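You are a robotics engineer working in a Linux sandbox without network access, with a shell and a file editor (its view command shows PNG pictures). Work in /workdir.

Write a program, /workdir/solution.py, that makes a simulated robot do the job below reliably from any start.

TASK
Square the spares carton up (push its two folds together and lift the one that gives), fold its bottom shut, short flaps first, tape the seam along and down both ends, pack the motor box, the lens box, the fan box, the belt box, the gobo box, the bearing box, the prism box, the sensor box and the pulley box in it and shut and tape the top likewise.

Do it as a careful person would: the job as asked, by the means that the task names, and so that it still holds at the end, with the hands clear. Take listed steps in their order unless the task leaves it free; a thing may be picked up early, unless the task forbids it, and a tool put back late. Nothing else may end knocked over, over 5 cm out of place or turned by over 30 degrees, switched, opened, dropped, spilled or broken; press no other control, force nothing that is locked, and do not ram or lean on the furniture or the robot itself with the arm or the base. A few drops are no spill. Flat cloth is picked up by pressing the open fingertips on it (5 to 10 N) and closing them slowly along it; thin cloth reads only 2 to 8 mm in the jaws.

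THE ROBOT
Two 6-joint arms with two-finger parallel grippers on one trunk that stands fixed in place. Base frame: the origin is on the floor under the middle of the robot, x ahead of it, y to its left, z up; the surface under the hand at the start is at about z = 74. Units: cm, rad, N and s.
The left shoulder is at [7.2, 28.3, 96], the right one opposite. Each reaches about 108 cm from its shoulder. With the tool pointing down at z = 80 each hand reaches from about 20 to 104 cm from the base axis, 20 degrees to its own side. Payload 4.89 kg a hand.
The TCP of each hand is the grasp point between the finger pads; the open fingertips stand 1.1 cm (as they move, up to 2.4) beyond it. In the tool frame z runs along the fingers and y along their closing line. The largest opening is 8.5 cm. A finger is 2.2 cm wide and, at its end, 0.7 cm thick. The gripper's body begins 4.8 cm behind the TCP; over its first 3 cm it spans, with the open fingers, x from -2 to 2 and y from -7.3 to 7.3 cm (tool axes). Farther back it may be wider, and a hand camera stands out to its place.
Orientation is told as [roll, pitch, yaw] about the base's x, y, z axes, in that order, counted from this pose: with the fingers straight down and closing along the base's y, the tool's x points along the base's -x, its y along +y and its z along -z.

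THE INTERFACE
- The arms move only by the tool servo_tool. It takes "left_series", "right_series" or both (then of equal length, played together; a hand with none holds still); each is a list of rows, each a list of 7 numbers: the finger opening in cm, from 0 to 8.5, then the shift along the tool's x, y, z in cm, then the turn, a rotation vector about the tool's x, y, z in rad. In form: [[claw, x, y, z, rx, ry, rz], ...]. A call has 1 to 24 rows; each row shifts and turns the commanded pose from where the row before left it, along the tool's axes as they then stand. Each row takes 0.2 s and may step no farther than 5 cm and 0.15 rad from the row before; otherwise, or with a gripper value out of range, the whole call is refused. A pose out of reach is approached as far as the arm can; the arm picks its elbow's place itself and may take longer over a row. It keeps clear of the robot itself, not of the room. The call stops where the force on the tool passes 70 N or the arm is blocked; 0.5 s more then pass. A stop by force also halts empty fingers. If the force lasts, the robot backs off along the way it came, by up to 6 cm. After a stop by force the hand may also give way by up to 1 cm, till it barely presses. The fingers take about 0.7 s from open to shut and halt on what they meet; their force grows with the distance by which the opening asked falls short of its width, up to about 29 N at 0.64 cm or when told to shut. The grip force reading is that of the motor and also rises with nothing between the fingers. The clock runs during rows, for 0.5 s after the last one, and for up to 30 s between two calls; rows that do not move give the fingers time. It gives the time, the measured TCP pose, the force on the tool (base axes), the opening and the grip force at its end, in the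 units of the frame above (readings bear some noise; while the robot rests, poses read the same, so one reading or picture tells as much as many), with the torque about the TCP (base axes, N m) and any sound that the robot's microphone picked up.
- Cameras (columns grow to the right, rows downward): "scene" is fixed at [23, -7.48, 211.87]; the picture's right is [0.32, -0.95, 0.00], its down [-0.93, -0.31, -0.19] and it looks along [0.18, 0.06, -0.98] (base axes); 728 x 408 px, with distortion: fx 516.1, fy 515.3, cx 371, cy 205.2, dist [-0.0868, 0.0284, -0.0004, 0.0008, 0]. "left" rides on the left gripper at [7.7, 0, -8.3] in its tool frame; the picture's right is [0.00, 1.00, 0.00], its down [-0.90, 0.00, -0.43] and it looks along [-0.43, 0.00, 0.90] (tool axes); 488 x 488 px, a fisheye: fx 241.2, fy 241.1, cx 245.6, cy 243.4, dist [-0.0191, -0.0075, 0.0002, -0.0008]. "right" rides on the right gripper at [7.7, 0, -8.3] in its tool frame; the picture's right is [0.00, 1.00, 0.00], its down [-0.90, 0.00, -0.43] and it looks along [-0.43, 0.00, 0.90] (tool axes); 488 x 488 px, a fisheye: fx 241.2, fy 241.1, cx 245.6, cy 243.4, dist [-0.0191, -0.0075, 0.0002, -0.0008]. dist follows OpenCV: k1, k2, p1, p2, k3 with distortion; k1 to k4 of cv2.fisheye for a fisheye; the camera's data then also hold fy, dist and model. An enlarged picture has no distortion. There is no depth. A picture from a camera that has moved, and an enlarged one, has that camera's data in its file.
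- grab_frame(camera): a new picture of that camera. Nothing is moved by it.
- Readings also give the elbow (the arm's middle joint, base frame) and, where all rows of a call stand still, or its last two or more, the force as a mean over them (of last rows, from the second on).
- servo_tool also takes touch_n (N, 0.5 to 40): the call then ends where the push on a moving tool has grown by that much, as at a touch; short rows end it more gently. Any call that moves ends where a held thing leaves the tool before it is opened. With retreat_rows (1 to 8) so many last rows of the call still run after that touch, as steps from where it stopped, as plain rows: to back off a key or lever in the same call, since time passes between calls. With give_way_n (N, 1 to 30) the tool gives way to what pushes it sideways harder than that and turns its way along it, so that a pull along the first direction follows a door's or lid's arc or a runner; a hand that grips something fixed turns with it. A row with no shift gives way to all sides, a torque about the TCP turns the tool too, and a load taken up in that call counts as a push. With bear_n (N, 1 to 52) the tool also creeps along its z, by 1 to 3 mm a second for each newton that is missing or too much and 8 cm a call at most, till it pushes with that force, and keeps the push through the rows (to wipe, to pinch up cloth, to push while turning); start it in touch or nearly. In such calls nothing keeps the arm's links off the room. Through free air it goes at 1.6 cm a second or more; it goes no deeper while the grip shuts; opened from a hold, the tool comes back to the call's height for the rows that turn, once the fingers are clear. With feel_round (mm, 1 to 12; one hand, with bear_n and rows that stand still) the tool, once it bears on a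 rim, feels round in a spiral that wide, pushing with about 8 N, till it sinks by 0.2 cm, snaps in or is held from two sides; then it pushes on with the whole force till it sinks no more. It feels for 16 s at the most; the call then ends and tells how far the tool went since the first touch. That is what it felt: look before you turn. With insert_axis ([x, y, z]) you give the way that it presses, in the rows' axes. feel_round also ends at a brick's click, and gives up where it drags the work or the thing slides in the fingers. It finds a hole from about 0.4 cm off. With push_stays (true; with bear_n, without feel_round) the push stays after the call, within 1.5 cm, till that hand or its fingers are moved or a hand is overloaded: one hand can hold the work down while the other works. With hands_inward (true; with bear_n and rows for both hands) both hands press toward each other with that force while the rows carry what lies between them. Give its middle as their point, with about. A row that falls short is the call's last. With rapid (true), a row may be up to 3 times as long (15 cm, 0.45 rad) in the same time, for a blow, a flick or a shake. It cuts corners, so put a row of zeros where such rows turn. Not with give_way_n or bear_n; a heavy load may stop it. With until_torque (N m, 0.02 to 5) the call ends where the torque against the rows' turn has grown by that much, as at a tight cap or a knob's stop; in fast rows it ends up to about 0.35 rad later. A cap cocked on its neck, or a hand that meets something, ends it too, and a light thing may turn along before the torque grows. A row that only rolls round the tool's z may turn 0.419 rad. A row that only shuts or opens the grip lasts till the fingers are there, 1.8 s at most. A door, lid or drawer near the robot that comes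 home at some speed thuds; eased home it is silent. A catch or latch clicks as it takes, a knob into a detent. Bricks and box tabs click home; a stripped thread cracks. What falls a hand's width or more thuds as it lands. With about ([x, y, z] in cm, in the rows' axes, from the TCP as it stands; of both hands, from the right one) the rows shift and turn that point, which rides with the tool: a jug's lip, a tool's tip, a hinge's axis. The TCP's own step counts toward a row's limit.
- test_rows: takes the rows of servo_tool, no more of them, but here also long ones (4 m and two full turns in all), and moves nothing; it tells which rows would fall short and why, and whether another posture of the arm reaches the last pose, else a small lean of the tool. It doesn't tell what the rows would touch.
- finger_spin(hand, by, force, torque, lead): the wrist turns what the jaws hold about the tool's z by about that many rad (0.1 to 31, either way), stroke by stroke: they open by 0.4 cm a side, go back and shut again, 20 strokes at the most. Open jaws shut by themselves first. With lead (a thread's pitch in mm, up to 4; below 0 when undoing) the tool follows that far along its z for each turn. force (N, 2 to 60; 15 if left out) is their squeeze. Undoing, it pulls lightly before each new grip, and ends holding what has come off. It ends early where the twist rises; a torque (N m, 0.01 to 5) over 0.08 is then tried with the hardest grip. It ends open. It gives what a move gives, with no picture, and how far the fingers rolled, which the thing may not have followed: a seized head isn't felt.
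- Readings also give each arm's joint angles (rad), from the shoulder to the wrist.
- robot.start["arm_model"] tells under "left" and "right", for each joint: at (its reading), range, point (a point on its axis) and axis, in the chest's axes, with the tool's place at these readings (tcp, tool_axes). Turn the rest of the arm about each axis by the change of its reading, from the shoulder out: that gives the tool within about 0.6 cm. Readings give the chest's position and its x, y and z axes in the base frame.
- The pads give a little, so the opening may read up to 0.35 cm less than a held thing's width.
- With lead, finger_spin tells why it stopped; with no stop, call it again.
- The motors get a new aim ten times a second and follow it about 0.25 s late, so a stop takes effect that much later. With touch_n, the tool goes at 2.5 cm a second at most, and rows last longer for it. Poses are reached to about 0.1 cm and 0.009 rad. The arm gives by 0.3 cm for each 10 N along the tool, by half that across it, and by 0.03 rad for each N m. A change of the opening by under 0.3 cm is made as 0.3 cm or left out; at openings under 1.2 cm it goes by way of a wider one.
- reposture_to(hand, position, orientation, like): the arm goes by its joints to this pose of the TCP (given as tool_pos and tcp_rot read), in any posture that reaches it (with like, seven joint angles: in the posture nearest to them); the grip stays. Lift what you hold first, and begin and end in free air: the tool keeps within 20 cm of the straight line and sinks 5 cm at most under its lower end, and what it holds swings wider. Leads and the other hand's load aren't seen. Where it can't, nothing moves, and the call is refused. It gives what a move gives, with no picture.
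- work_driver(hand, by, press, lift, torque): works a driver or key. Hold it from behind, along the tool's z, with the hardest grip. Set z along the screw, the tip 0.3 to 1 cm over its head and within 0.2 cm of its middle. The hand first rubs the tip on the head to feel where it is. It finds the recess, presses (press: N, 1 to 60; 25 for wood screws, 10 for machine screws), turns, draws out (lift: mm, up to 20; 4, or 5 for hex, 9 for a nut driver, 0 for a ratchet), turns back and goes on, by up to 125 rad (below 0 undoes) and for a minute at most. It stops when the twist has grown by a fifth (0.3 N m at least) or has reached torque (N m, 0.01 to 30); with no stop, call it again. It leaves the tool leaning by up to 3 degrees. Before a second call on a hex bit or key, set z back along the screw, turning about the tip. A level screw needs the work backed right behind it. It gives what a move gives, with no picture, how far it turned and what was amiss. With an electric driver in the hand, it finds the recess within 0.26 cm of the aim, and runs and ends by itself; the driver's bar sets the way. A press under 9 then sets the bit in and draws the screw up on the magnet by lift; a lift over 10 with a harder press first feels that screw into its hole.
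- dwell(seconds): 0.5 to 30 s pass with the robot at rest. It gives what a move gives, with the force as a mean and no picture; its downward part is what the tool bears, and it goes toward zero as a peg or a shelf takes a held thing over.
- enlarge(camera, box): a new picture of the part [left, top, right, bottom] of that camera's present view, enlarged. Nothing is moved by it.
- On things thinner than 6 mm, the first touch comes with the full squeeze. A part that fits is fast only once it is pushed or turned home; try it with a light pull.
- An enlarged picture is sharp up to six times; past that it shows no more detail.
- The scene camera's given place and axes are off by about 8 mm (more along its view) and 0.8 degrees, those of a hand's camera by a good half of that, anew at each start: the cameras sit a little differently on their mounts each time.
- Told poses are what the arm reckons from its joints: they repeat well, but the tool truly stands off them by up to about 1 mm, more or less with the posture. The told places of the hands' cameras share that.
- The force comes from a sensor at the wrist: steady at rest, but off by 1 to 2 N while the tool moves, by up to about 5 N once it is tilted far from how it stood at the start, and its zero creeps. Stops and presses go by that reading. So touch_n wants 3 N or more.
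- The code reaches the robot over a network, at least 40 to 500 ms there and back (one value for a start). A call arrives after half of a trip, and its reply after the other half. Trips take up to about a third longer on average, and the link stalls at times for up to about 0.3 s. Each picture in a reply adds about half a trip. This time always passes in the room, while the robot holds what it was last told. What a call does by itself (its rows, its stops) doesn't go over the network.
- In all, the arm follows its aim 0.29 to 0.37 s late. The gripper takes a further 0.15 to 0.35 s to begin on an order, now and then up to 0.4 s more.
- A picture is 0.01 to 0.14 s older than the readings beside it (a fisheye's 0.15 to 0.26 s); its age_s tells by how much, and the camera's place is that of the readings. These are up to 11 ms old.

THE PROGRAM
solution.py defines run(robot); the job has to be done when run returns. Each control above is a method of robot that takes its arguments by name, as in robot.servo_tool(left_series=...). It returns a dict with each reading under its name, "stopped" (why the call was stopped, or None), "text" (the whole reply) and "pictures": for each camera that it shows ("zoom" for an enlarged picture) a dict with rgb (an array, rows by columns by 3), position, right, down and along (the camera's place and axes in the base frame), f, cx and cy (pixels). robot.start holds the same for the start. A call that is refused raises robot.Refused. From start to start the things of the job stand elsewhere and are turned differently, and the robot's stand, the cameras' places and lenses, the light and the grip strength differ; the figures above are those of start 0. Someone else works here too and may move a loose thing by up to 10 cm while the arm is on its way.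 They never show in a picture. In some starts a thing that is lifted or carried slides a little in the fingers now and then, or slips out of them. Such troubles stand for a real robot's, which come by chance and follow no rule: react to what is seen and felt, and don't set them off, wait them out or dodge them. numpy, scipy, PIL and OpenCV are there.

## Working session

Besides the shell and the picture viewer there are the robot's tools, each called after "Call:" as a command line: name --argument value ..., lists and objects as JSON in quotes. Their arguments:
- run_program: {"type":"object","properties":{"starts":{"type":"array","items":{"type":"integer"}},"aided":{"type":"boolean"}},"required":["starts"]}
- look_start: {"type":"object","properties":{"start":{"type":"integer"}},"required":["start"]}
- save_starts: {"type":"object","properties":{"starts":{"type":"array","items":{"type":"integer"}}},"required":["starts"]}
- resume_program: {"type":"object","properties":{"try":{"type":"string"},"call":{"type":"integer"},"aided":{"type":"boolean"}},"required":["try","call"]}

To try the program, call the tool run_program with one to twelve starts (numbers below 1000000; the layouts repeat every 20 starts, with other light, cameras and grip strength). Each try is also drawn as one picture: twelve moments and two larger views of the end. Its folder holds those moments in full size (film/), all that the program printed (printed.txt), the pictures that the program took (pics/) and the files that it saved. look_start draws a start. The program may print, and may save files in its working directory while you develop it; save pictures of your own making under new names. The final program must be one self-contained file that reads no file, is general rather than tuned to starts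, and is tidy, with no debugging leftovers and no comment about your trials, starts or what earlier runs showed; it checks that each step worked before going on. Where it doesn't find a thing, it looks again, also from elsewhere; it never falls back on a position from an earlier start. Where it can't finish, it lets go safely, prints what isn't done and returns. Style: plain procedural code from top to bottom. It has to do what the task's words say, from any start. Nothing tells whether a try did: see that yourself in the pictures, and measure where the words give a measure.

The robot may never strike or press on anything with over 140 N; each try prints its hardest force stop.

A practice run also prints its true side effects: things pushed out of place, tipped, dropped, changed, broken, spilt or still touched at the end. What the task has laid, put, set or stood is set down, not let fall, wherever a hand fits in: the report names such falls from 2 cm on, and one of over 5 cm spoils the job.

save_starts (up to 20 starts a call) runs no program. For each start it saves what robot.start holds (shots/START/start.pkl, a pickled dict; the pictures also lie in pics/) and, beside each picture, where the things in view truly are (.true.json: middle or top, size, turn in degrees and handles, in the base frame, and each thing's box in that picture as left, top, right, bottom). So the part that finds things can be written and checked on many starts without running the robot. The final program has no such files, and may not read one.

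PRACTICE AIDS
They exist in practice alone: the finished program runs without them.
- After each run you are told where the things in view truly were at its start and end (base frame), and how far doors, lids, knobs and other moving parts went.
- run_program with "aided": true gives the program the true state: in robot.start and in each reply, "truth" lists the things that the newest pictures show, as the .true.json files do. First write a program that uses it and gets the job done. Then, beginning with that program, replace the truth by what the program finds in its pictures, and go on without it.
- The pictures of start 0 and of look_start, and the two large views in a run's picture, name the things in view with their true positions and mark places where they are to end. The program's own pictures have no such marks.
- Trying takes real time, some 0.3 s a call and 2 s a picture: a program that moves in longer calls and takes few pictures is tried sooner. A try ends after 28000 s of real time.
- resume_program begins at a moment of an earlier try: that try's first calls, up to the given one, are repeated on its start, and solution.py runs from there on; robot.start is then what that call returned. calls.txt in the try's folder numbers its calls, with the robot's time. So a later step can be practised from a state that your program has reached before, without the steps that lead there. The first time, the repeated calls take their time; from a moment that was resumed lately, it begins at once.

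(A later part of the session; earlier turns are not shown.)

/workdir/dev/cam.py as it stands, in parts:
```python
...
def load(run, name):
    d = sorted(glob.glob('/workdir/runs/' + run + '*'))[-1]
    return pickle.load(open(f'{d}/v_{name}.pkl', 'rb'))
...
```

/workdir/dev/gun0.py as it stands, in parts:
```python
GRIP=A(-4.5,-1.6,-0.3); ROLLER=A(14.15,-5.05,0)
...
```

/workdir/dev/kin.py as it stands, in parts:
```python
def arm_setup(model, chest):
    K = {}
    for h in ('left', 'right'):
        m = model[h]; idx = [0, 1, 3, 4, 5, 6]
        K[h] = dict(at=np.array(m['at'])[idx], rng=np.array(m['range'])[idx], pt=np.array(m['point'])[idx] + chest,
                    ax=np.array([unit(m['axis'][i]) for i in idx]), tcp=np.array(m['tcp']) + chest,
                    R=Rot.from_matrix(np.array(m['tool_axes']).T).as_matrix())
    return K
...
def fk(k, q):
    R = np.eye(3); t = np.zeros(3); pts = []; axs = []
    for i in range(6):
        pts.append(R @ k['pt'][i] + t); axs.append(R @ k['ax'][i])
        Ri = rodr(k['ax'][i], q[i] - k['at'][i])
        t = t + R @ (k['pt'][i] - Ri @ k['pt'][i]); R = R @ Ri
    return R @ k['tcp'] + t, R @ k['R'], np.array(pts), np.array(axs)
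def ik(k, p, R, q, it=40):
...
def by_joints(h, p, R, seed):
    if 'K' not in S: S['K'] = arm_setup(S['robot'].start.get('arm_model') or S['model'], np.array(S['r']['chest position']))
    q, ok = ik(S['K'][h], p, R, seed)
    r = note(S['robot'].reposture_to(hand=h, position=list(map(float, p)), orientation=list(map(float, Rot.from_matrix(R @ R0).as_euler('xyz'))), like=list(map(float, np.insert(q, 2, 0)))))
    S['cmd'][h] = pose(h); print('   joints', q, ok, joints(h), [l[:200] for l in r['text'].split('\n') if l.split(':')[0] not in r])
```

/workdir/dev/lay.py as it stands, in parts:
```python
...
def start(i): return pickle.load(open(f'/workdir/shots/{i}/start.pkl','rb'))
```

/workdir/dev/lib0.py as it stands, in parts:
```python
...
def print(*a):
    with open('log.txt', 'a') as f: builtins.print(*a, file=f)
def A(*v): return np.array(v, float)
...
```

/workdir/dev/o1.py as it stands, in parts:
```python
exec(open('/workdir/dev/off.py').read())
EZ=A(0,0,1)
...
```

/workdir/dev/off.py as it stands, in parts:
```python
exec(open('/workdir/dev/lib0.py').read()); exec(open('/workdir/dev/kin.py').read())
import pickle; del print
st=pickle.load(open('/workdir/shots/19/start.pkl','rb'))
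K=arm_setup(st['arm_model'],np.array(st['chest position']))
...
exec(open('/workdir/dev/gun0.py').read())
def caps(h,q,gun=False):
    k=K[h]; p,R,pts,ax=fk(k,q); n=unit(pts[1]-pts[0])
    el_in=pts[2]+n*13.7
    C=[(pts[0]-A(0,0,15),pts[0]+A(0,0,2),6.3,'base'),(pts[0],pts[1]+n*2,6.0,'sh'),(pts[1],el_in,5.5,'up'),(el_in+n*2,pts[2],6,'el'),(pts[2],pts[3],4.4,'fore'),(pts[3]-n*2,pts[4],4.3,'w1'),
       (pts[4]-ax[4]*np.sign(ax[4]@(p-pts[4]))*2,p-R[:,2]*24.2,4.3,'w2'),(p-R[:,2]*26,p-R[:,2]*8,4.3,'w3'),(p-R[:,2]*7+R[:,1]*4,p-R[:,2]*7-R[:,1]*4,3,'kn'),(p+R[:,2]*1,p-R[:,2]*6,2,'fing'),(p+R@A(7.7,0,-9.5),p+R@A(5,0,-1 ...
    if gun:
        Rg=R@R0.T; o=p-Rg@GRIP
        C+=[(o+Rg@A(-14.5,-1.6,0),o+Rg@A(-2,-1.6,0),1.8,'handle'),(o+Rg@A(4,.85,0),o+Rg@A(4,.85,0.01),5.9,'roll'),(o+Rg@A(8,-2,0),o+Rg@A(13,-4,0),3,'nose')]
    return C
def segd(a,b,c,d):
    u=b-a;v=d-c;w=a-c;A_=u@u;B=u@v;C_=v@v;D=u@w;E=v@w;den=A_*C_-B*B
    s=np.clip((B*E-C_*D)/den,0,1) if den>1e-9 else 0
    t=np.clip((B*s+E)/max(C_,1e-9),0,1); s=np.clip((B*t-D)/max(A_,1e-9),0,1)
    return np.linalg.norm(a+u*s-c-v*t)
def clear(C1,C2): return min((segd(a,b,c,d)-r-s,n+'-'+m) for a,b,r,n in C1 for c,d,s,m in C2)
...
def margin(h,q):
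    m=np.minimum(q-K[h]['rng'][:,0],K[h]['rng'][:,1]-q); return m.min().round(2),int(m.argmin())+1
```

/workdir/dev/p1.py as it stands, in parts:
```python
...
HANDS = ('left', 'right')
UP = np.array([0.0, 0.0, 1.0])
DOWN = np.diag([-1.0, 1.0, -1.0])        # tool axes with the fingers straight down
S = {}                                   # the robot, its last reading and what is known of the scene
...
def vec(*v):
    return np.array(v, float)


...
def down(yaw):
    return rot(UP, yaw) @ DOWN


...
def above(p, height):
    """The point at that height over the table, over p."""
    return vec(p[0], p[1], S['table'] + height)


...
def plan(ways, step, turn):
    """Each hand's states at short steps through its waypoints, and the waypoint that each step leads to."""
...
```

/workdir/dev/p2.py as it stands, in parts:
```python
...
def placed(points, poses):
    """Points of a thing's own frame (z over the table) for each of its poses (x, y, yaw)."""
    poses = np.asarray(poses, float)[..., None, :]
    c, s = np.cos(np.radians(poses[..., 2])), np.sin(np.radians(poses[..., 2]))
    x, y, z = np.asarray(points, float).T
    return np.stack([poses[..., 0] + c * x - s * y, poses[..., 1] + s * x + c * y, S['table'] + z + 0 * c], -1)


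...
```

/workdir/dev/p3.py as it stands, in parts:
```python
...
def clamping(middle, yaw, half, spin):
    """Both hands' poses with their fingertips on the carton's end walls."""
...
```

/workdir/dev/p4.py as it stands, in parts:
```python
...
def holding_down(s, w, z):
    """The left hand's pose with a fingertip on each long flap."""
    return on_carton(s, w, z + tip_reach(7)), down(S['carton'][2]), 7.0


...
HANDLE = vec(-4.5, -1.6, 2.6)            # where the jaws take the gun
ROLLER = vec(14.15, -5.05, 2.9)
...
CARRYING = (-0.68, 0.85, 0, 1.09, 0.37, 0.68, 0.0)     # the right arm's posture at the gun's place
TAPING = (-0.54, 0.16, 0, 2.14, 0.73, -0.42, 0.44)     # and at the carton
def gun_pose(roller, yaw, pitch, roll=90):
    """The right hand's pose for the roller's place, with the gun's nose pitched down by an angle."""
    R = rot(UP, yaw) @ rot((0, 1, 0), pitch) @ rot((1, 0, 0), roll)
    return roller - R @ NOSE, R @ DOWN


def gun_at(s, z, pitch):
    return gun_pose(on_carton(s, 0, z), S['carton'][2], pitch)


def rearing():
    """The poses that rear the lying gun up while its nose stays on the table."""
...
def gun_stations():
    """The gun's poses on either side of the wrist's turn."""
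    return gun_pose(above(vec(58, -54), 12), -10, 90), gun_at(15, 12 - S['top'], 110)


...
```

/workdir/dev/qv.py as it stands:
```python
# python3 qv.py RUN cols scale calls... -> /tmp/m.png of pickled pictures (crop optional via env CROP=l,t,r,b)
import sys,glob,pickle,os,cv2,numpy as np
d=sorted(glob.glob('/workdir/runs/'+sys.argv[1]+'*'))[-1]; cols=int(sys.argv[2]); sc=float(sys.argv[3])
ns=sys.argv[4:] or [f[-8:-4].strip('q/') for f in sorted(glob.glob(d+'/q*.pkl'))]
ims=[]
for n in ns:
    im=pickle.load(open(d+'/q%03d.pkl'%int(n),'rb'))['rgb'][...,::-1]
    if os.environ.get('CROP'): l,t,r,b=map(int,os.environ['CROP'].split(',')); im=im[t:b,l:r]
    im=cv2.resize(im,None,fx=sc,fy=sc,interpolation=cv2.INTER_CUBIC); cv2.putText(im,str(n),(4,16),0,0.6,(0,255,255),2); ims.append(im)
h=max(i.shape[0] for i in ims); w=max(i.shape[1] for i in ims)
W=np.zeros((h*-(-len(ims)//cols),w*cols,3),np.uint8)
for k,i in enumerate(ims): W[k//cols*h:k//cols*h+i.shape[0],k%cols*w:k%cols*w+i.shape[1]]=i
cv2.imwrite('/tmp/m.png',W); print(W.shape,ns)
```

View /tmp/m.png

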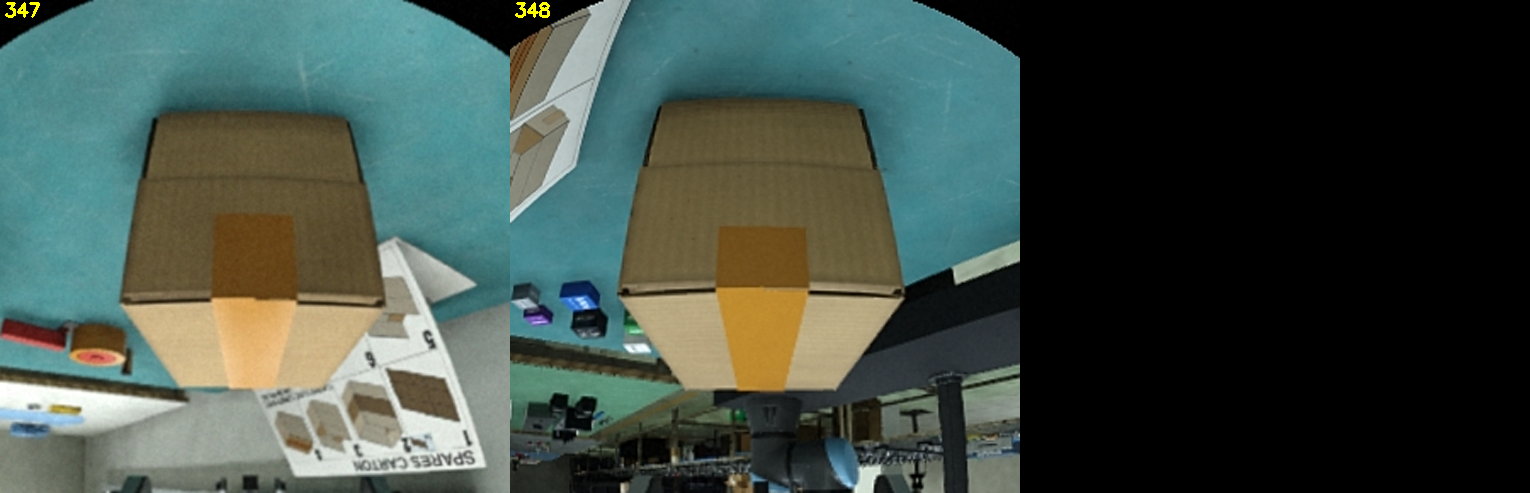

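```bash
cd /workdir/dev
cat > dry.py <<'E'
import pickle,numpy as np
for f in ('p1.py','p2.py','p3.py','p4.py'): exec(open('/workdir/dev/'+f).read())
np.set_printoptions(precision=2,suppress=True,linewidth=170)
Rot=Rotation; A=vec
exec(open('/workdir/dev/kin.py').read())
_st=pickle.load(open('/workdir/shots/19/start.pkl','rb'))
K=arm_setup(_st['arm_model'],np.array(_st['chest position']))
R0=DOWN; GRIP=A(-4.65,-1.67,-0.08)
_o=open('/workdir/dev/off.py').read(); exec(_o[_o.index('def caps'):])
S['table']=74.0; Q={h:K[h]['at'].copy() for h in HANDS}; GUN=[False]
def leaf(C):
    best=(99,'')
    for a,b,r,n in C:
        for t in np.linspace(0,1,6):
            p=a+(b-a)*t; dy=max(-47-p[1],p[1]-13,0)
            d2=segd(A(p[0],0,p[2]),A(p[0],1e-3,p[2]),A(68.5,0,74),A(78.2,0,100.5))
            inside=p[2]<100.5 and p[0]>68.5+(p[2]-74)*9.7/26.5
            best=min(best,((dy if inside and dy else -d2 if inside else np.hypot(dy,d2))-r,n))
    return best
def low(C): return min((min(a[2],b[2])-r-74,n) for a,b,r,n in C[3:] if n not in ('fing','nose'))
def trunk(C): return clear(C[4:],[(A(0,-36,88),A(0,36,88),8,'bar')])
def check(tag,**ways):
    ways={h:[w] if isinstance(w,tuple) else w for h,w in ways.items()}
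    S['aim']={h:fk(K[h],Q[h])[:2] for h in HANDS}; S['opening']={h:0 for h in HANDS}
    path,lead=plan(ways,2.5,0.1); W={}
    for i in range(1,len(lead)+1):
        for h in ways:
            q,ok=ik(K[h],*path[h][i][:2],Q[h]); W.setdefault(h+' jump',[]).append((-np.abs(q-Q[h]).max() if ok else -9,'')); Q[h]=q
        note(W,ways)
    show(tag,W,ways)
def note(W,hands):
    C={h:caps(h,Q[h],GUN[0] and h=='right') for h in HANDS}
    for h in hands:
        for n,f in (('self',selfclear),('leaf',leaf),('low',low)): W.setdefault(h+' '+n,[]).append(f(C[h]))
        W.setdefault(h+' lim',[]).append(margin(h,Q[h])); W.setdefault(h+' j5',[]).append((abs(np.sin(Q[h][4])),''))
    W.setdefault('both',[]).append(clear(C['left'][3:],C['right']))
def show(tag,W,hands):
    print('%-14s'%tag,'both %.1f %s'%min(W['both']))
    for h in hands: print('     ',h[0],' '.join('%s %.1f %s|'%(n,*min(W[h+' '+n])) for n in ('self','leaf','low','lim','j5','jump') if h+' '+n in W),Q[h])
def swing(tag,p,R,like):
    q,ok=ik(K['right'],p,R,np.delete(like,2)); q0=Q['right']; W={}; tr=[]
    for t in np.linspace(0,1,20): Q['right']=q0+(q-q0)*t; note(W,['right']); tr.append(fk(K['right'],Q['right'])[0])
    show(tag+('' if ok else ' BAD'),W,['right'])
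E
cat > d1.py <<'E'
exec(open('/workdir/dev/dry.py').read())
for yaw,x,y in ((-55,50,-15),(-85,50,-15),(-90,48,-15),(-90,48,-10),(-95,48,-15)):
  for spin,h in ((45,12.35),(45,7.85),(-45,7.85),(-45,5.15),(-45,12.35),(0,5.15)):
    Q.update({k:K[k]['at'].copy() for k in HANDS}); m=above((x,y),h)
    import io,contextlib
    with contextlib.redirect_stdout(io.StringIO()): check('',**clamping(m+UP*16,yaw,17,0))
    a,b,c=clamping(m+UP*16,yaw,17,spin),clamping(m,yaw,15,spin),clamping(m,yaw,11,spin)
    check(str((yaw,x,y,spin,h)),**{k:[a[k],b[k],c[k]] for k in HANDS})
E
python3 d1.py
```

```text
(-55, 50, -15, 45, 12.35) both 21.0 fing-fing
      l self 5.4 fore-cam| leaf 26.3 fing| low 10.5 kn| lim 0.5 3| j5 0.9 | jump -0.1 | [ 0.86  0.68  2.25  3.92  2.01 -0.68]
      r self 18.4 fore-cam| leaf 5.0 cam| low 10.5 kn| lim -0.2 6| j5 0.6 | jump -0.1 | [-0.36  0.41  2.07  1.93  0.62 -3.17]
(-55, 50, -15, 45, 7.85) both 21.0 fing-fing
      l self 5.4 fore-cam| leaf 24.8 fing| low 6.0 kn| lim 0.4 3| j5 0.9 | jump -0.1 | [ 0.86  0.82  2.22  4.03  2.01 -0.68]
      r self 18.4 fore-cam| leaf 3.5 cam| low 6.0 kn| lim -0.2 6| j5 0.6 | jump -0.1 | [-0.36  0.51  2.09  2.05  0.62 -3.17]
(-55, 50, -15, -45, 7.85) both 21.0 fing-fing
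      l self 14.0 up-w2| leaf 22.0 kn| low 6.0 kn| lim 0.4 3| j5 0.5 | jump -0.1 | [ 0.29  0.69  2.29  3.43  0.59 -0.09]
      r self 14.1 fore-cam| leaf -9.1 w3| low 6.0 kn| lim 0.5 6| j5 0.9 | jump -0.1 | [-0.06  0.87  1.25  1.09  1.32 -2.04]
(-55, 50, -15, -45, 5.15) both 21.0 fing-fing
      l self 13.6 up-w2| leaf 21.2 kn| low 3.3 kn| lim 0.4 3| j5 0.5 | jump -0.1 | [ 0.29  0.78  2.27  3.5   0.59 -0.09]
      r self 14.1 fore-cam| leaf -10.0 w3| low 3.3 kn| lim 0.5 6| j5 0.9 | jump -0.1 | [-0.06  0.9   1.26  1.14  1.32 -2.04]
(-55, 50, -15, -45, 12.35) both 21.0 fing-fing
      l self 14.1 fore-cam| leaf 23.6 kn| low 10.5 kn| lim 0.4 3| j5 0.5 | jump -0.1 | [ 0.29  0.55  2.3   3.31  0.59 -0.09]
      r self 13.3 fore-kn| leaf -7.6 w3| low 10.5 kn| lim 0.5 6| j5 0.9 | jump -0.1 | [-0.06  0.81  1.23  1.01  1.32 -2.04]
(-55, 50, -15, 0, 5.15) both 21.0 fing-fing
      l self 13.1 fore-cam| leaf 24.2 fing| low 4.8 cam| lim 0.4 3| j5 0.9 | jump -0.1 | [ 0.55  0.68  2.32  3.75  1.29 -0.3 ]
      r self 17.9 fore-cam| leaf 1.7 cam| low 4.8 cam| lim 0.5 6| j5 0.9 | jump -0.1 | [-0.18  0.61  1.76  1.75  1.05 -2.54]
(-85, 50, -15, 45, 12.35) both 21.0 fing-fing
      l self 13.4 fore-cam| leaf 20.6 fing| low 10.5 kn| lim 0.4 3| j5 0.7 | jump -0.1 | [ 0.43  0.67  2.32  3.99  1.19 -1.19]
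      r self 8.3 up-w2| leaf 18.2 fing| low 10.5 kn| lim 0.2 6| j5 0.5 | jump -0.1 | [-0.53  0.28  2.61  2.89  0.52 -2.52]
(-85, 50, -15, 45, 7.85) both 21.0 fing-fing
      l self 13.4 fore-cam| leaf 19.0 fing| low 6.0 kn| lim 0.4 3| j5 0.7 | jump -0.1 | [ 0.43  0.82  2.29  4.11  1.19 -1.19]
      r self 8.4 up-w2| leaf 16.7 fing| low 6.0 kn| lim 0.2 3| j5 0.5 | jump -0.1 | [-0.53  0.49  2.61  3.1   0.52 -2.52]
(-85, 50, -15, -45, 7.85) both 21.0 fing-fing
      l self 16.4 fore-cam| leaf 11.1 w3| low 6.0 kn| lim 0.7 3| j5 0.6 | jump -0.1 | [ 0.22  0.64  1.84  2.    0.6  -1.18]
      r self 15.5 fore-cam| leaf 5.1 w3| low 6.0 kn| lim 0.8 6| j5 0.8 | jump -0.1 | [-0.26  0.62  1.75  1.41  1.06 -1.85]
(-85, 50, -15, -45, 5.15) both 21.0 fing-fing
      l self 16.4 fore-cam| leaf 10.2 w3| low 3.3 kn| lim 0.7 3| j5 0.6 | jump -0.1 | [ 0.22  0.69  1.85  2.06  0.6  -1.18]
      r self 15.5 fore-cam| leaf 4.1 w3| low 3.3 kn| lim 0.8 6| j5 0.8 | jump -0.1 | [-0.26  0.66  1.76  1.47  1.06 -1.85]
(-85, 50, -15, -45, 12.35) both 21.0 fing-fing
      l self 16.4 fore-cam| leaf 12.6 w3| low 10.5 kn| lim 0.8 3| j5 0.6 | jump -0.1 | [ 0.22  0.56  1.83  1.9   0.6  -1.18]
      r self 15.5 fore-cam| leaf 6.6 w3| low 10.5 kn| lim 0.8 6| j5 0.8 | jump -0.1 | [-0.26  0.54  1.73  1.31  1.06 -1.85]
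(-85, 50, -15, 0, 5.15) both 21.0 fing-fing
      l self 15.8 fore-cam| leaf 15.8 kn| low 4.8 cam| lim 0.6 3| j5 0.7 | jump -0.1 | [ 0.3   0.63  2.17  3.16  0.86 -1.05]
      r self 18.0 fore-cam| leaf 12.5 kn| low 4.8 cam| lim 0.6 3| j5 0.8 | jump -0.1 | [-0.36  0.4   2.23  2.23  0.88 -2.17]
(-90, 48, -15, 45, 12.35) both 21.0 fing-fing
      l self 14.3 fore-cam| leaf 21.4 fing| low 10.5 kn| lim 0.4 3| j5 0.7 | jump -0.2 | [ 0.39  0.66  2.33  3.97  1.09 -1.26]
      r self 3.6 up-w2| leaf 21.4 fing| low 10.5 kn| lim 0.1 3| j5 0.5 | jump -0.2 | [-0.58  0.26  2.74  3.06  0.52 -2.46]
(-90, 48, -15, 45, 7.85) both 21.0 fing-fing
      l self 14.0 up-w3| leaf 19.9 fing| low 6.0 kn| lim 0.4 3| j5 0.7 | jump -0.2 | [ 0.39  0.81  2.31  4.09  1.09 -1.26]
      r self 3.9 up-w2| leaf 19.9 fing| low 6.0 kn| lim 0.1 3| j5 0.5 | jump -0.2 | [-0.58  0.53  2.74  3.33  0.52 -2.46]
(-90, 48, -15, -45, 7.85) both 21.0 fing-fing
      l self 16.7 fore-cam| leaf 10.1 w3| low 6.0 kn| lim 0.8 3| j5 0.6 | jump -0.1 | [ 0.23  0.65  1.8   1.87  0.64 -1.29]
      r self 15.6 fore-cam| leaf 9.6 w3| low 6.0 kn| lim 0.8 3| j5 0.8 | jump -0.1 | [-0.31  0.54  1.9   1.5   1.02 -1.83]
(-90, 48, -15, -45, 5.15) both 21.0 fing-fing
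      l self 16.7 fore-cam| leaf 9.2 w3| low 3.3 kn| lim 0.7 3| j5 0.6 | jump -0.1 | [ 0.23  0.7   1.8   1.92  0.64 -1.29]
      r self 15.6 fore-cam| leaf 8.7 w3| low 3.3 kn| lim 0.8 3| j5 0.8 | jump -0.1 | [-0.31  0.59  1.91  1.56  1.02 -1.83]
(-90, 48, -15, -45, 12.35) both 21.0 fing-fing
      l self 16.7 fore-cam| leaf 11.6 w3| low 10.5 kn| lim 0.8 3| j5 0.6 | jump -0.1 | [ 0.23  0.57  1.78  1.77  0.64 -1.29]
      r self 15.6 fore-cam| leaf 11.2 w3| low 10.5 kn| lim 0.8 6| j5 0.8 | jump -0.1 | [-0.31  0.46  1.88  1.39  1.02 -1.83]
(-90, 48, -15, 0, 5.15) both 21.0 fing-fing
      l self 16.1 fore-cam| leaf 16.2 kn| low 4.8 cam| lim 0.6 3| j5 0.7 | jump -0.1 | [ 0.29  0.61  2.17  3.06  0.83 -1.17]
      r self 15.6 up-w2| leaf 16.2 kn| low 4.8 cam| lim 0.5 3| j5 0.8 | jump -0.1 | [-0.4   0.34  2.37  2.33  0.86 -2.11]
(-90, 48, -10, 45, 12.35) both 21.0 fing-fing
      l self 11.8 up-w2| leaf 21.4 fing| low 10.5 kn| lim 0.3 3| j5 0.7 | jump -0.2 | [ 0.26  0.64  2.43  4.    0.98 -1.35]
      r self 3.6 up-w2| leaf 21.4 fing| low 10.5 kn| lim 0.1 3| j5 0.5 | jump -0.2 | [-0.41  0.42  2.73  3.48  0.56 -2.14]
(-90, 48, -10, 45, 7.85) both 21.0 fing-fing
      l self 11.5 up-w2| leaf 19.9 fing| low 6.0 kn| lim 0.3 3| j5 0.7 | jump -0.2 | [ 0.26  0.8   2.4   4.13  0.98 -1.35]
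      r self 3.6 up-w2| leaf 19.9 fing| low 6.0 kn| lim 0.1 3| j5 0.5 | jump -0.2 | [-0.41  0.68  2.72  3.73  0.56 -2.14]
(-90, 48, -10, -45, 7.85) both 21.0 fing-fing
      l self 16.9 fore-cam| leaf 11.9 w3| low 6.0 kn| lim 0.7 3| j5 0.6 | jump -0.1 | [ 0.15  0.61  1.84  1.79  0.69 -1.41]
      r self 16.0 fore-cam| leaf 9.6 w3| low 6.0 kn| lim 0.8 3| j5 0.8 | jump -0.1 | [-0.22  0.54  1.91  1.54  0.95 -1.76]
(-90, 48, -10, -45, 5.15) both 21.0 fing-fing
      l self 16.9 fore-cam| leaf 11.0 w3| low 3.3 kn| lim 0.7 3| j5 0.6 | jump -0.1 | [ 0.15  0.66  1.85  1.85  0.69 -1.41]
      r self 16.0 fore-cam| leaf 8.7 w3| low 3.3 kn| lim 0.7 3| j5 0.8 | jump -0.1 | [-0.22  0.59  1.92  1.6   0.95 -1.76]
(-90, 48, -10, -45, 12.35) both 21.0 fing-fing
      l self 16.9 fore-cam| leaf 13.3 w2| low 10.5 kn| lim 0.8 3| j5 0.6 | jump -0.1 | [ 0.15  0.53  1.82  1.69  0.69 -1.41]
      r self 16.0 fore-cam| leaf 11.2 w3| low 10.5 kn| lim 0.8 3| j5 0.8 | jump -0.1 | [-0.22  0.46  1.89  1.44  0.95 -1.76]
(-90, 48, -10, 0, 5.15) both 21.0 fing-fing
      l self 16.5 fore-cam| leaf 16.2 kn| low 4.8 cam| lim 0.6 3| j5 0.7 | jump -0.1 | [ 0.19  0.56  2.25  2.99  0.8  -1.31]
      r self 15.2 up-w2| leaf 16.2 kn| low 4.8 cam| lim 0.5 3| j5 0.7 | jump -0.1 | [-0.28  0.36  2.38  2.47  0.82 -1.96]
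(-95, 48, -15, 45, 12.35) both 21.0 fing-fing
      l self 15.3 fore-cam| leaf 20.1 fing| low 10.5 kn| lim 0.5 3| j5 0.7 | jump -0.2 | [ 0.34  0.66  2.31  3.89  0.98 -1.35]
      r self 0.9 up-w2| leaf 22.5 fing| low 10.5 kn| lim 0.0 3| j5 0.5 | jump -0.2 | [-0.6   0.32  2.82  3.31  0.53 -2.32]
(-95, 48, -15, 45, 7.85) both 21.0 fing-fing
      l self 15.3 fore-cam| leaf 18.5 fing| low 6.0 kn| lim 0.5 3| j5 0.7 | jump -0.2 | [ 0.34  0.8   2.28  4.01  0.98 -1.35]
      r self 1.0 up-w2| leaf 20.9 fing| low 6.0 kn| lim 0.1 3| j5 0.5 | jump -0.2 | [-0.6   0.64  2.81  3.63  0.53 -2.32]
(-95, 48, -15, -45, 7.85) both 21.0 fing-fing
      l self 16.9 fore-cam| leaf 7.3 w3| low 6.0 kn| lim 0.9 3| j5 0.6 | jump -0.1 | [ 0.24  0.69  1.68  1.72  0.68 -1.4 ]
      r self 15.8 fore-cam| leaf 12.3 w3| low 6.0 kn| lim 0.7 3| j5 0.8 | jump -0.1 | [-0.34  0.5   1.99  1.56  0.98 -1.79]
(-95, 48, -15, -45, 5.15) both 21.0 fing-fing
      l self 16.9 fore-cam| leaf 6.4 w3| low 3.3 kn| lim 0.8 3| j5 0.6 | jump -0.1 | [ 0.24  0.74  1.69  1.77  0.68 -1.4 ]
      r self 15.8 fore-cam| leaf 11.4 w3| low 3.3 kn| lim 0.7 3| j5 0.8 | jump -0.1 | [-0.34  0.55  1.99  1.62  0.98 -1.79]
(-95, 48, -15, -45, 12.35) both 21.0 fing-fing
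      l self 16.9 fore-cam| leaf 8.9 w3| low 10.5 kn| lim 0.9 3| j5 0.6 | jump -0.1 | [ 0.24  0.62  1.67  1.63  0.68 -1.4 ]
      r self 15.8 fore-cam| leaf 13.8 w3| low 10.5 kn| lim 0.8 3| j5 0.8 | jump -0.1 | [-0.34  0.41  1.96  1.45  0.98 -1.79]
(-95, 48, -15, 0, 5.15) both 21.0 fing-fing
      l self 16.4 fore-cam| leaf 14.4 kn| low 4.8 cam| lim 0.7 3| j5 0.7 | jump -0.1 | [ 0.28  0.61  2.11  2.91  0.8  -1.3 ]
      r self 13.3 up-w2| leaf 17.7 kn| low 4.8 cam| lim 0.4 3| j5 0.7 | jump -0.1 | [-0.43  0.31  2.45  2.44  0.84 -2.03]
```

```bash
cd /workdir/dev; cat > d2.py <<'E'
exec(open('/workdir/dev/dry.py').read())
import io,contextlib,sys
def quiet(**w):
    with contextlib.redirect_stdout(io.StringIO()): check('',**w)
for top,y,gun in ((17.45,-15,(44.4,-62.5,-15)),(10.3,-15,(63.8,-66,17)),(10.3,-11,(49.9,-46.8,5)),(10.3,-13,(51.9,-54.2,30))):
    print('=====',top,y,gun); GUN[0]=False
    Q.update({k:K[k]['at'].copy() for k in HANDS}); S['carton']=vec(50,y,-55); S['top']=top; S['gun']=vec(*gun)
    quiet(left=holding_down(-7,0,0),right=(placed([HANDLE],S['gun'])[0]+UP*16,down(gun[2]))); quiet(right=rearing()[0]); GUN[0]=True
    check('rear',right=rearing()[1:]+[gun_pose(above(placed([ROLLER], S['gun'])[0], 12), 0, 90), gun_stations()[0]])
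    swing('swing',*gun_stations()[1],TAPING)
    check('wall1',right=[gun_at(14.2,-7.2,110),gun_at(12.4,-7.2,110),gun_at(12.4,1,110),gun_at(10.6,2,70),gun_at(8,1,70)])
    check('leave',left=[holding_down(-7, 0, 7), holding_down(-7, 18, 11)])
    check('top',right=[gun_at(6.5,1,66),gun_at(-9.5,1,66),gun_at(-10,1,30)])
    check('rehold',left=[holding_down(6, 16, 11), holding_down(6, 0, 7),holding_down(6,0,0)])
    check('wall2',right=[gun_at(-13.1,.8,30),gun_at(-14.1,-1,5),gun_at(-12,-1,5),gun_at(-12,-6.3,5),gun_at(-12,-6.3,60)])
    check('away',right=[gun_at(-14, -6.3, 48), gun_at(-16, -4, 50), gun_at(-16, 5, 60)])
    check('leave',left=[holding_down(6, 0, 7), holding_down(-7, 22, 11)])
    check('back',right=[gun_at(15, 5, 90), gun_stations()[1]])
    swing('swing',*gun_stations()[0],CARRYING)
E
python3 d2.py
```

```text
===== 17.45 -15 (44.4, -62.5, -15)
rear           both 23.1 kn-sh
      r self 10.2 fore-cam| leaf 8.6 roll| low -2.4 roll| lim 0.5 3| j5 0.6 | jump -0.2 | [-0.83  0.64  1.34  0.4   0.66  0.  ]
swing          both 19.0 fing-nose
      r self 16.9 fore-cam| leaf 3.0 roll| low 13.6 roll| lim 0.8 3| j5 0.0 | [-0.53  0.16  2.12  0.71 -0.43  0.35]
wall1          both 2.5 w3-handle
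      r self 17.2 up-w3| leaf 5.1 roll| low 11.9 roll| lim 0.6 3| j5 0.4 | jump -0.1 | [-0.16 -0.25  2.24  0.42 -0.8  -0.35]
leave          both 2.3 w3-handle
      l self 10.2 fore-cam| leaf 14.7 kn| low 25.0 w3| lim 1.2 3| j5 1.0 | jump -0.1 | [ 0.44  0.45  1.28  1.73  1.57 -0.51]
top            both 6.7 kn-roll
      r self 11.0 fore-kn| leaf 17.0 roll| low 22.7 roll| lim 0.6 3| j5 0.7 | jump -0.1 | [ 0.88  0.02  2.2   0.65 -1.84 -1.05]
rehold         both 5.9 cam-roll
      l self 10.2 fore-cam| leaf 9.8 fing| low 22.7 w3| lim 0.7 3| j5 1.0 | jump -0.1 | [ 0.74  0.75  1.08  1.83  1.57 -0.22]
wall2          both 3.5 cam-roll
      r self 9.4 fore-kn| leaf 24.0 nose| low 9.2 kn| lim 0.6 3| j5 0.9 | jump -0.1 | [ 0.68 -0.04  2.31  0.7  -1.64 -0.52]
away           both -0.6 fore-handle
      r self 10.5 fore-kn| leaf 25.4 nose| low 16.7 roll| lim 0.6 3| j5 1.0 | jump -0.1 | [ 0.81 -0.14  2.07  0.36 -1.77 -0.52]
leave          both -0.5 fore-handle
      l self 10.1 fore-cam| leaf 12.1 kn| low 25.0 w3| lim 0.9 3| j5 1.0 | jump -0.1 | [ 0.39  0.48  1.23  1.71  1.57 -0.57]
back           both 9.4 kn-roll
      r self 12.4 fore-kn| leaf 5.2 roll| low 13.6 roll| lim 0.7 3| j5 0.4 | jump -0.1 | [-0.53  0.16  2.12  0.71 -0.43  0.35]
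swing          both 31.0 kn-roll
      r self 16.9 fore-cam| leaf 3.0 roll| low 13.6 roll| lim 0.8 3| j5 0.0 | [-0.83  0.64  1.34  0.4   0.66  0.  ]
===== 10.3 -15 (63.8, -66, 17)
rear           both 23.1 kn-sh
      r self 9.9 fore-cam| leaf 6.8 roll| low -2.4 roll| lim -0.1 3| j5 0.6 | jump -9.0 | [-0.83  0.64  1.34  0.4   0.66  0.  ]
swing          both 17.1 w3-nose
      r self 16.9 fore-cam| leaf 3.0 roll| low 13.6 roll| lim 0.8 3| j5 0.0 | [-0.53  0.16  2.12  0.71 -0.43  0.35]
wall1          both 2.5 w3-handle
      r self 14.9 sh-w3| leaf 2.6 roll| low 4.7 roll| lim 0.5 3| j5 0.4 | jump -0.1 | [-0.16 -0.14  2.37  0.66 -0.8  -0.35]
leave          both 2.3 w3-handle
      l self 10.2 fore-cam| leaf 11.5 kn| low 17.9 w3| lim 1.2 3| j5 1.0 | jump -0.1 | [ 0.44  0.49  1.41  1.9   1.57 -0.51]
top            both 6.7 kn-roll
      r self 11.0 fore-kn| leaf 14.5 roll| low 15.6 roll| lim 0.5 3| j5 0.7 | jump -0.1 | [ 0.88  0.17  2.28  0.88 -1.84 -1.05]
rehold         both 5.9 cam-roll
      l self 10.2 fore-cam| leaf 6.0 kn| low 15.5 w3| lim 0.9 3| j5 1.0 | jump -0.1 | [ 0.74  0.81  1.16  1.97  1.57 -0.22]
wall2          both 3.5 cam-roll
      r self 9.4 fore-kn| leaf 22.0 nose| low 2.0 kn| lim 0.5 3| j5 0.9 | jump -0.1 | [ 0.68  0.14  2.39  0.96 -1.64 -0.52]
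away           both 0.4 fore-handle
      r self 10.5 fore-kn| leaf 23.2 nose| low 9.6 roll| lim 0.5 3| j5 1.0 | jump -0.1 | [ 0.81 -0.05  2.19  0.57 -1.77 -0.52]
leave          both 1.0 fore-handle
      l self 10.1 fore-cam| leaf 8.4 kn| low 17.9 w3| lim 1.1 3| j5 1.0 | jump -0.0 | [ 0.39  0.52  1.36  1.88  1.57 -0.57]
back           both 9.4 kn-roll
      r self 12.4 fore-kn| leaf 5.2 roll| low 13.6 roll| lim 0.5 3| j5 0.4 | jump -0.1 | [-0.53  0.16  2.12  0.71 -0.43  0.35]
swing          both 28.1 kn-nose
      r self 16.9 fore-cam| leaf 3.0 roll| low 13.6 roll| lim 0.8 3| j5 0.0 | [-0.83  0.64  1.34  0.4   0.66  0.  ]
===== 10.3 -11 (49.9, -46.8, 5)
rear           both 25.7 kn-sh
      r self 10.3 fore-cam| leaf 1.0 roll| low -2.4 roll| lim 0.5 3| j5 0.6 | jump -0.2 | [-0.83  0.64  1.34  0.4   0.66  0.  ]
swing          both 17.1 w3-nose
      r self 16.9 fore-cam| leaf 2.3 roll| low 13.6 roll| lim 0.7 3| j5 0.0 | [-0.43  0.15  2.13  0.71 -0.53  0.35]
wall1          both 2.5 w3-handle
      r self 16.3 up-w3| leaf 2.6 roll| low 4.7 roll| lim 0.5 3| j5 0.5 | jump -0.1 | [-0.01 -0.09  2.33  0.67 -0.96 -0.35]
leave          both 2.3 w3-handle
      l self 10.1 fore-cam| leaf 11.5 kn| low 17.9 w3| lim 1.1 3| j5 1.0 | jump -0.1 | [ 0.39  0.43  1.49  1.92  1.57 -0.57]
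top            both 6.7 kn-roll
      r self 10.2 fore-kn| leaf 14.5 roll| low 15.6 roll| lim 0.5 3| j5 0.8 | jump -0.1 | [ 0.95  0.25  2.18  0.85 -1.91 -1.05]
rehold         both 5.9 cam-roll
      l self 10.1 fore-cam| leaf 6.0 kn| low 15.5 w3| lim 1.0 3| j5 1.0 | jump -0.1 | [ 0.7   0.74  1.3   2.03  1.57 -0.26]
wall2          both 3.5 cam-roll
      r self 8.9 fore-kn| leaf 22.0 nose| low 2.0 kn| lim 0.6 3| j5 0.9 | jump -0.1 | [ 0.78  0.22  2.29  0.93 -1.74 -0.52]
away           both 0.2 fore-handle
      r self 9.7 fore-kn| leaf 23.2 nose| low 9.6 roll| lim 0.6 3| j5 0.9 | jump -0.1 | [ 0.89  0.04  2.1   0.57 -1.85 -0.52]
leave          both 1.0 fore-handle
      l self 10.0 fore-cam| leaf 8.4 kn| low 17.9 w3| lim 1.2 3| j5 1.0 | jump -0.0 | [ 0.34  0.47  1.44  1.9   1.57 -0.62]
back           both 9.4 kn-roll
      r self 11.4 fore-kn| leaf 5.2 roll| low 13.6 roll| lim 0.6 3| j5 0.5 | jump -0.1 | [-0.43  0.15  2.13  0.71 -0.53  0.35]
swing          both 28.1 kn-nose
      r self 16.9 fore-cam| leaf 2.3 roll| low 13.6 roll| lim 0.7 3| j5 0.0 | [-0.83  0.64  1.34  0.4   0.66  0.  ]
===== 10.3 -13 (51.9, -54.2, 30)
rear           both 24.3 kn-sh
      r self 9.7 fore-cam| leaf -0.0 roll| low -2.4 roll| lim 0.6 3| j5 0.6 | jump -0.2 | [-0.83  0.64  1.34  0.4   0.66  0.  ]
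swing          both 17.1 w3-nose
      r self 16.9 fore-cam| leaf 2.7 roll| low 13.6 roll| lim 0.7 3| j5 0.0 | [-0.48  0.15  2.13  0.71 -0.48  0.35]
wall1          both 2.5 w3-handle
      r self 15.6 sh-w3| leaf 2.6 roll| low 4.7 roll| lim 0.5 3| j5 0.5 | jump -0.1 | [-0.08 -0.12  2.35  0.66 -0.88 -0.35]
leave          both 2.3 w3-handle
      l self 10.2 fore-cam| leaf 11.5 kn| low 17.9 w3| lim 1.2 3| j5 1.0 | jump -0.1 | [ 0.42  0.46  1.45  1.91  1.57 -0.54]
top            both 6.7 kn-roll
      r self 10.6 fore-kn| leaf 14.5 roll| low 15.6 roll| lim 0.5 3| j5 0.8 | jump -0.1 | [ 0.92  0.21  2.23  0.87 -1.88 -1.05]
rehold         both 5.9 cam-roll
      l self 10.2 fore-cam| leaf 6.0 kn| low 15.5 w3| lim 0.9 3| j5 1.0 | jump -0.1 | [ 0.72  0.77  1.23  2.    1.57 -0.24]
wall2          both 3.5 cam-roll
      r self 9.2 fore-kn| leaf 22.0 nose| low 2.0 kn| lim 0.5 3| j5 0.9 | jump -0.1 | [ 0.73  0.18  2.34  0.95 -1.69 -0.52]
away           both 0.2 fore-handle
      r self 10.1 fore-kn| leaf 23.2 nose| low 9.6 roll| lim 0.5 3| j5 0.9 | jump -0.1 | [ 0.86 -0.    2.15  0.57 -1.82 -0.52]
leave          both 1.0 fore-handle
      l self 10.1 fore-cam| leaf 8.4 kn| low 17.9 w3| lim 1.1 3| j5 1.0 | jump -0.0 | [ 0.37  0.49  1.4   1.89  1.57 -0.59]
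back           both 9.4 kn-roll
      r self 11.9 fore-kn| leaf 5.2 roll| low 13.6 roll| lim 0.6 3| j5 0.5 | jump -0.1 | [-0.48  0.15  2.13  0.71 -0.48  0.35]
swing          both 28.1 kn-nose
      r self 16.9 fore-cam| leaf 2.7 roll| low 13.6 roll| lim 0.7 3| j5 0.0 | [-0.83  0.64  1.34  0.4   0.66  0.  ]
```

```bash
cd /workdir/dev; cat > d3.py <<'E'
exec(open('/workdir/dev/dry.py').read())
import io,contextlib,sys
def quiet(**w):
    with contextlib.redirect_stdout(io.StringIO()): check('',**w)
def rearing(P,Y):
    roller, poses = placed([ROLLER], S['gun'])[0], []
    for t in np.linspace(0, 1, 13):
        level = np.cos(np.radians(P) * t) * np.cos(np.pi / 2 * t)
        height = ROLLER[2] * level + 1.2 * np.sqrt(1 - level ** 2) - 0.3
        poses.append(gun_pose(above(roller, height), S['gun'][2] * (1 - t)+Y*t, P * t, 90 * t))
    return poses
for P,Y in ((60,0),(60,-8),(55,-8)):
  for gun in ((44.4,-62.5,-15),(63.8,-66,17),(66,-70,-10),(49.9,-46.8,5),(51.9,-54.2,30),(44,-47,10)):
    print('=====',P,Y,gun); GUN[0]=False
    Q.update({k:K[k]['at'].copy() for k in HANDS}); S['carton']=vec(50,-15,-55); S['top']=17.45; S['gun']=vec(*gun)
    quiet(left=holding_down(-7,0,0),right=(placed([HANDLE],S['gun'])[0]+UP*16,down(gun[2]))); r=rearing(P,Y); quiet(right=r[0]); GUN[0]=True
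    check('rear',right=r[1:]+[(r[-1][0]+UP*4,r[-1][1]),gun_pose(above(vec(58,-56),12),-8,70)])
  swing('swing',*gun_at(15,12-S['top'],105),TAPING)
E
python3 d3.py | grep -v '^rear'
```

```text
===== 60 0 (44.4, -62.5, -15)
      r self 10.2 fore-cam| leaf 12.6 roll| low -2.4 roll| lim 0.5 3| j5 0.7 | jump -0.2 | [-0.92  0.55  1.48  0.46  0.78 -0.35]
===== 60 0 (63.8, -66, 17)
      r self 9.9 fore-cam| leaf 9.7 roll| low -2.4 roll| lim -1.5 3| j5 0.7 | jump -9.0 | [-0.92  1.96 -1.48 -1.1   0.78 -0.35]
===== 60 0 (66, -70, -10)
      r self 9.0 fore-cam| leaf 12.1 roll| low -2.4 roll| lim -1.5 3| j5 0.7 | jump -9.0 | [-0.92  1.96 -1.48 -1.1   0.78 -0.35]
===== 60 0 (49.9, -46.8, 5)
      r self 10.3 fore-cam| leaf 2.6 nose| low -2.4 roll| lim 0.5 3| j5 0.7 | jump -0.2 | [-0.92  0.55  1.48  0.46  0.78 -0.35]
===== 60 0 (51.9, -54.2, 30)
      r self 9.7 fore-cam| leaf 1.6 roll| low -2.4 roll| lim 0.6 3| j5 0.7 | jump -0.2 | [-0.92  0.55  1.48  0.46  0.78 -0.35]
===== 60 0 (44, -47, 10)
      r self 10.0 fore-cam| leaf 7.0 nose| low -2.4 roll| lim 0.3 3| j5 0.7 | jump -0.2 | [-0.92  0.55  1.48  0.46  0.78 -0.35]
swing          both 18.9 fing-nose
      r self 15.4 fore-cam| leaf 4.5 roll| low 14.4 roll| lim 0.7 3| j5 0.0 | [-0.51  0.12  2.14  0.69 -0.45  0.26]
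===== 60 -8 (44.4, -62.5, -15)
      r self 10.2 fore-cam| leaf 12.6 roll| low -2.4 roll| lim 0.5 3| j5 0.7 | jump -0.2 | [-0.92  0.55  1.48  0.46  0.78 -0.35]
===== 60 -8 (63.8, -66, 17)
      r self 9.9 fore-cam| leaf 9.7 roll| low -2.4 roll| lim 0.5 3| j5 0.6 | jump -0.2 | [-0.92  0.55  1.48  0.46  0.78 -0.35]
===== 60 -8 (66, -70, -10)
      r self 10.5 fore-cam| leaf 12.1 roll| low -2.4 roll| lim -1.5 3| j5 0.7 | jump -9.0 | [-0.92  1.96 -1.48 -1.1   0.78 -0.35]
===== 60 -8 (49.9, -46.8, 5)
      r self 10.3 fore-cam| leaf 2.7 nose| low -2.4 roll| lim 0.5 3| j5 0.6 | jump -0.2 | [-0.92  0.55  1.48  0.46  0.78 -0.35]
===== 60 -8 (51.9, -54.2, 30)
      r self 9.8 fore-cam| leaf 1.6 roll| low -2.4 roll| lim 0.6 3| j5 0.6 | jump -0.2 | [-0.92  0.55  1.48  0.46  0.78 -0.35]
===== 60 -8 (44, -47, 10)
      r self 10.0 fore-cam| leaf 7.0 nose| low -2.4 roll| lim 0.3 3| j5 0.7 | jump -0.2 | [-0.92  0.55  1.48  0.46  0.78 -0.35]
swing          both 18.9 fing-nose
      r self 15.4 fore-cam| leaf 4.5 roll| low 14.4 roll| lim 0.7 3| j5 0.0 | [-0.51  0.12  2.14  0.69 -0.45  0.26]
===== 55 -8 (44.4, -62.5, -15)
      r self 10.2 fore-cam| leaf 12.6 roll| low -2.4 roll| lim 0.5 3| j5 0.7 | jump -0.2 | [-0.92  0.55  1.48  0.46  0.78 -0.35]
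===== 55 -8 (63.8, -66, 17)
      r self 9.9 fore-cam| leaf 9.8 roll| low -2.4 roll| lim 0.6 3| j5 0.6 | jump -0.1 | [-0.92  0.55  1.48  0.46  0.78 -0.35]
===== 55 -8 (66, -70, -10)
      r self 10.5 fore-cam| leaf 12.2 roll| low -2.4 roll| lim -0.1 3| j5 0.7 | jump -9.0 | [-0.92  0.55  1.48  0.46  0.78 -0.35]
===== 55 -8 (49.9, -46.8, 5)
      r self 10.3 fore-cam| leaf 2.8 nose| low -2.4 roll| lim 0.5 3| j5 0.6 | jump -0.1 | [-0.92  0.55  1.48  0.46  0.78 -0.35]
===== 55 -8 (51.9, -54.2, 30)
      r self 9.8 fore-cam| leaf 2.1 nose| low -2.4 roll| lim 0.6 3| j5 0.6 | jump -0.1 | [-0.92  0.55  1.48  0.46  0.78 -0.35]
===== 55 -8 (44, -47, 10)
      r self 10.1 fore-cam| leaf 7.1 nose| low -2.4 roll| lim 0.3 3| j5 0.7 | jump -0.2 | [-0.92  0.55  1.48  0.46  0.78 -0.35]
swing          both 18.9 fing-nose
      r self 15.4 fore-cam| leaf 4.5 roll| low 14.4 roll| lim 0.7 3| j5 0.0 | [-0.51  0.12  2.14  0.69 -0.45  0.26]
```

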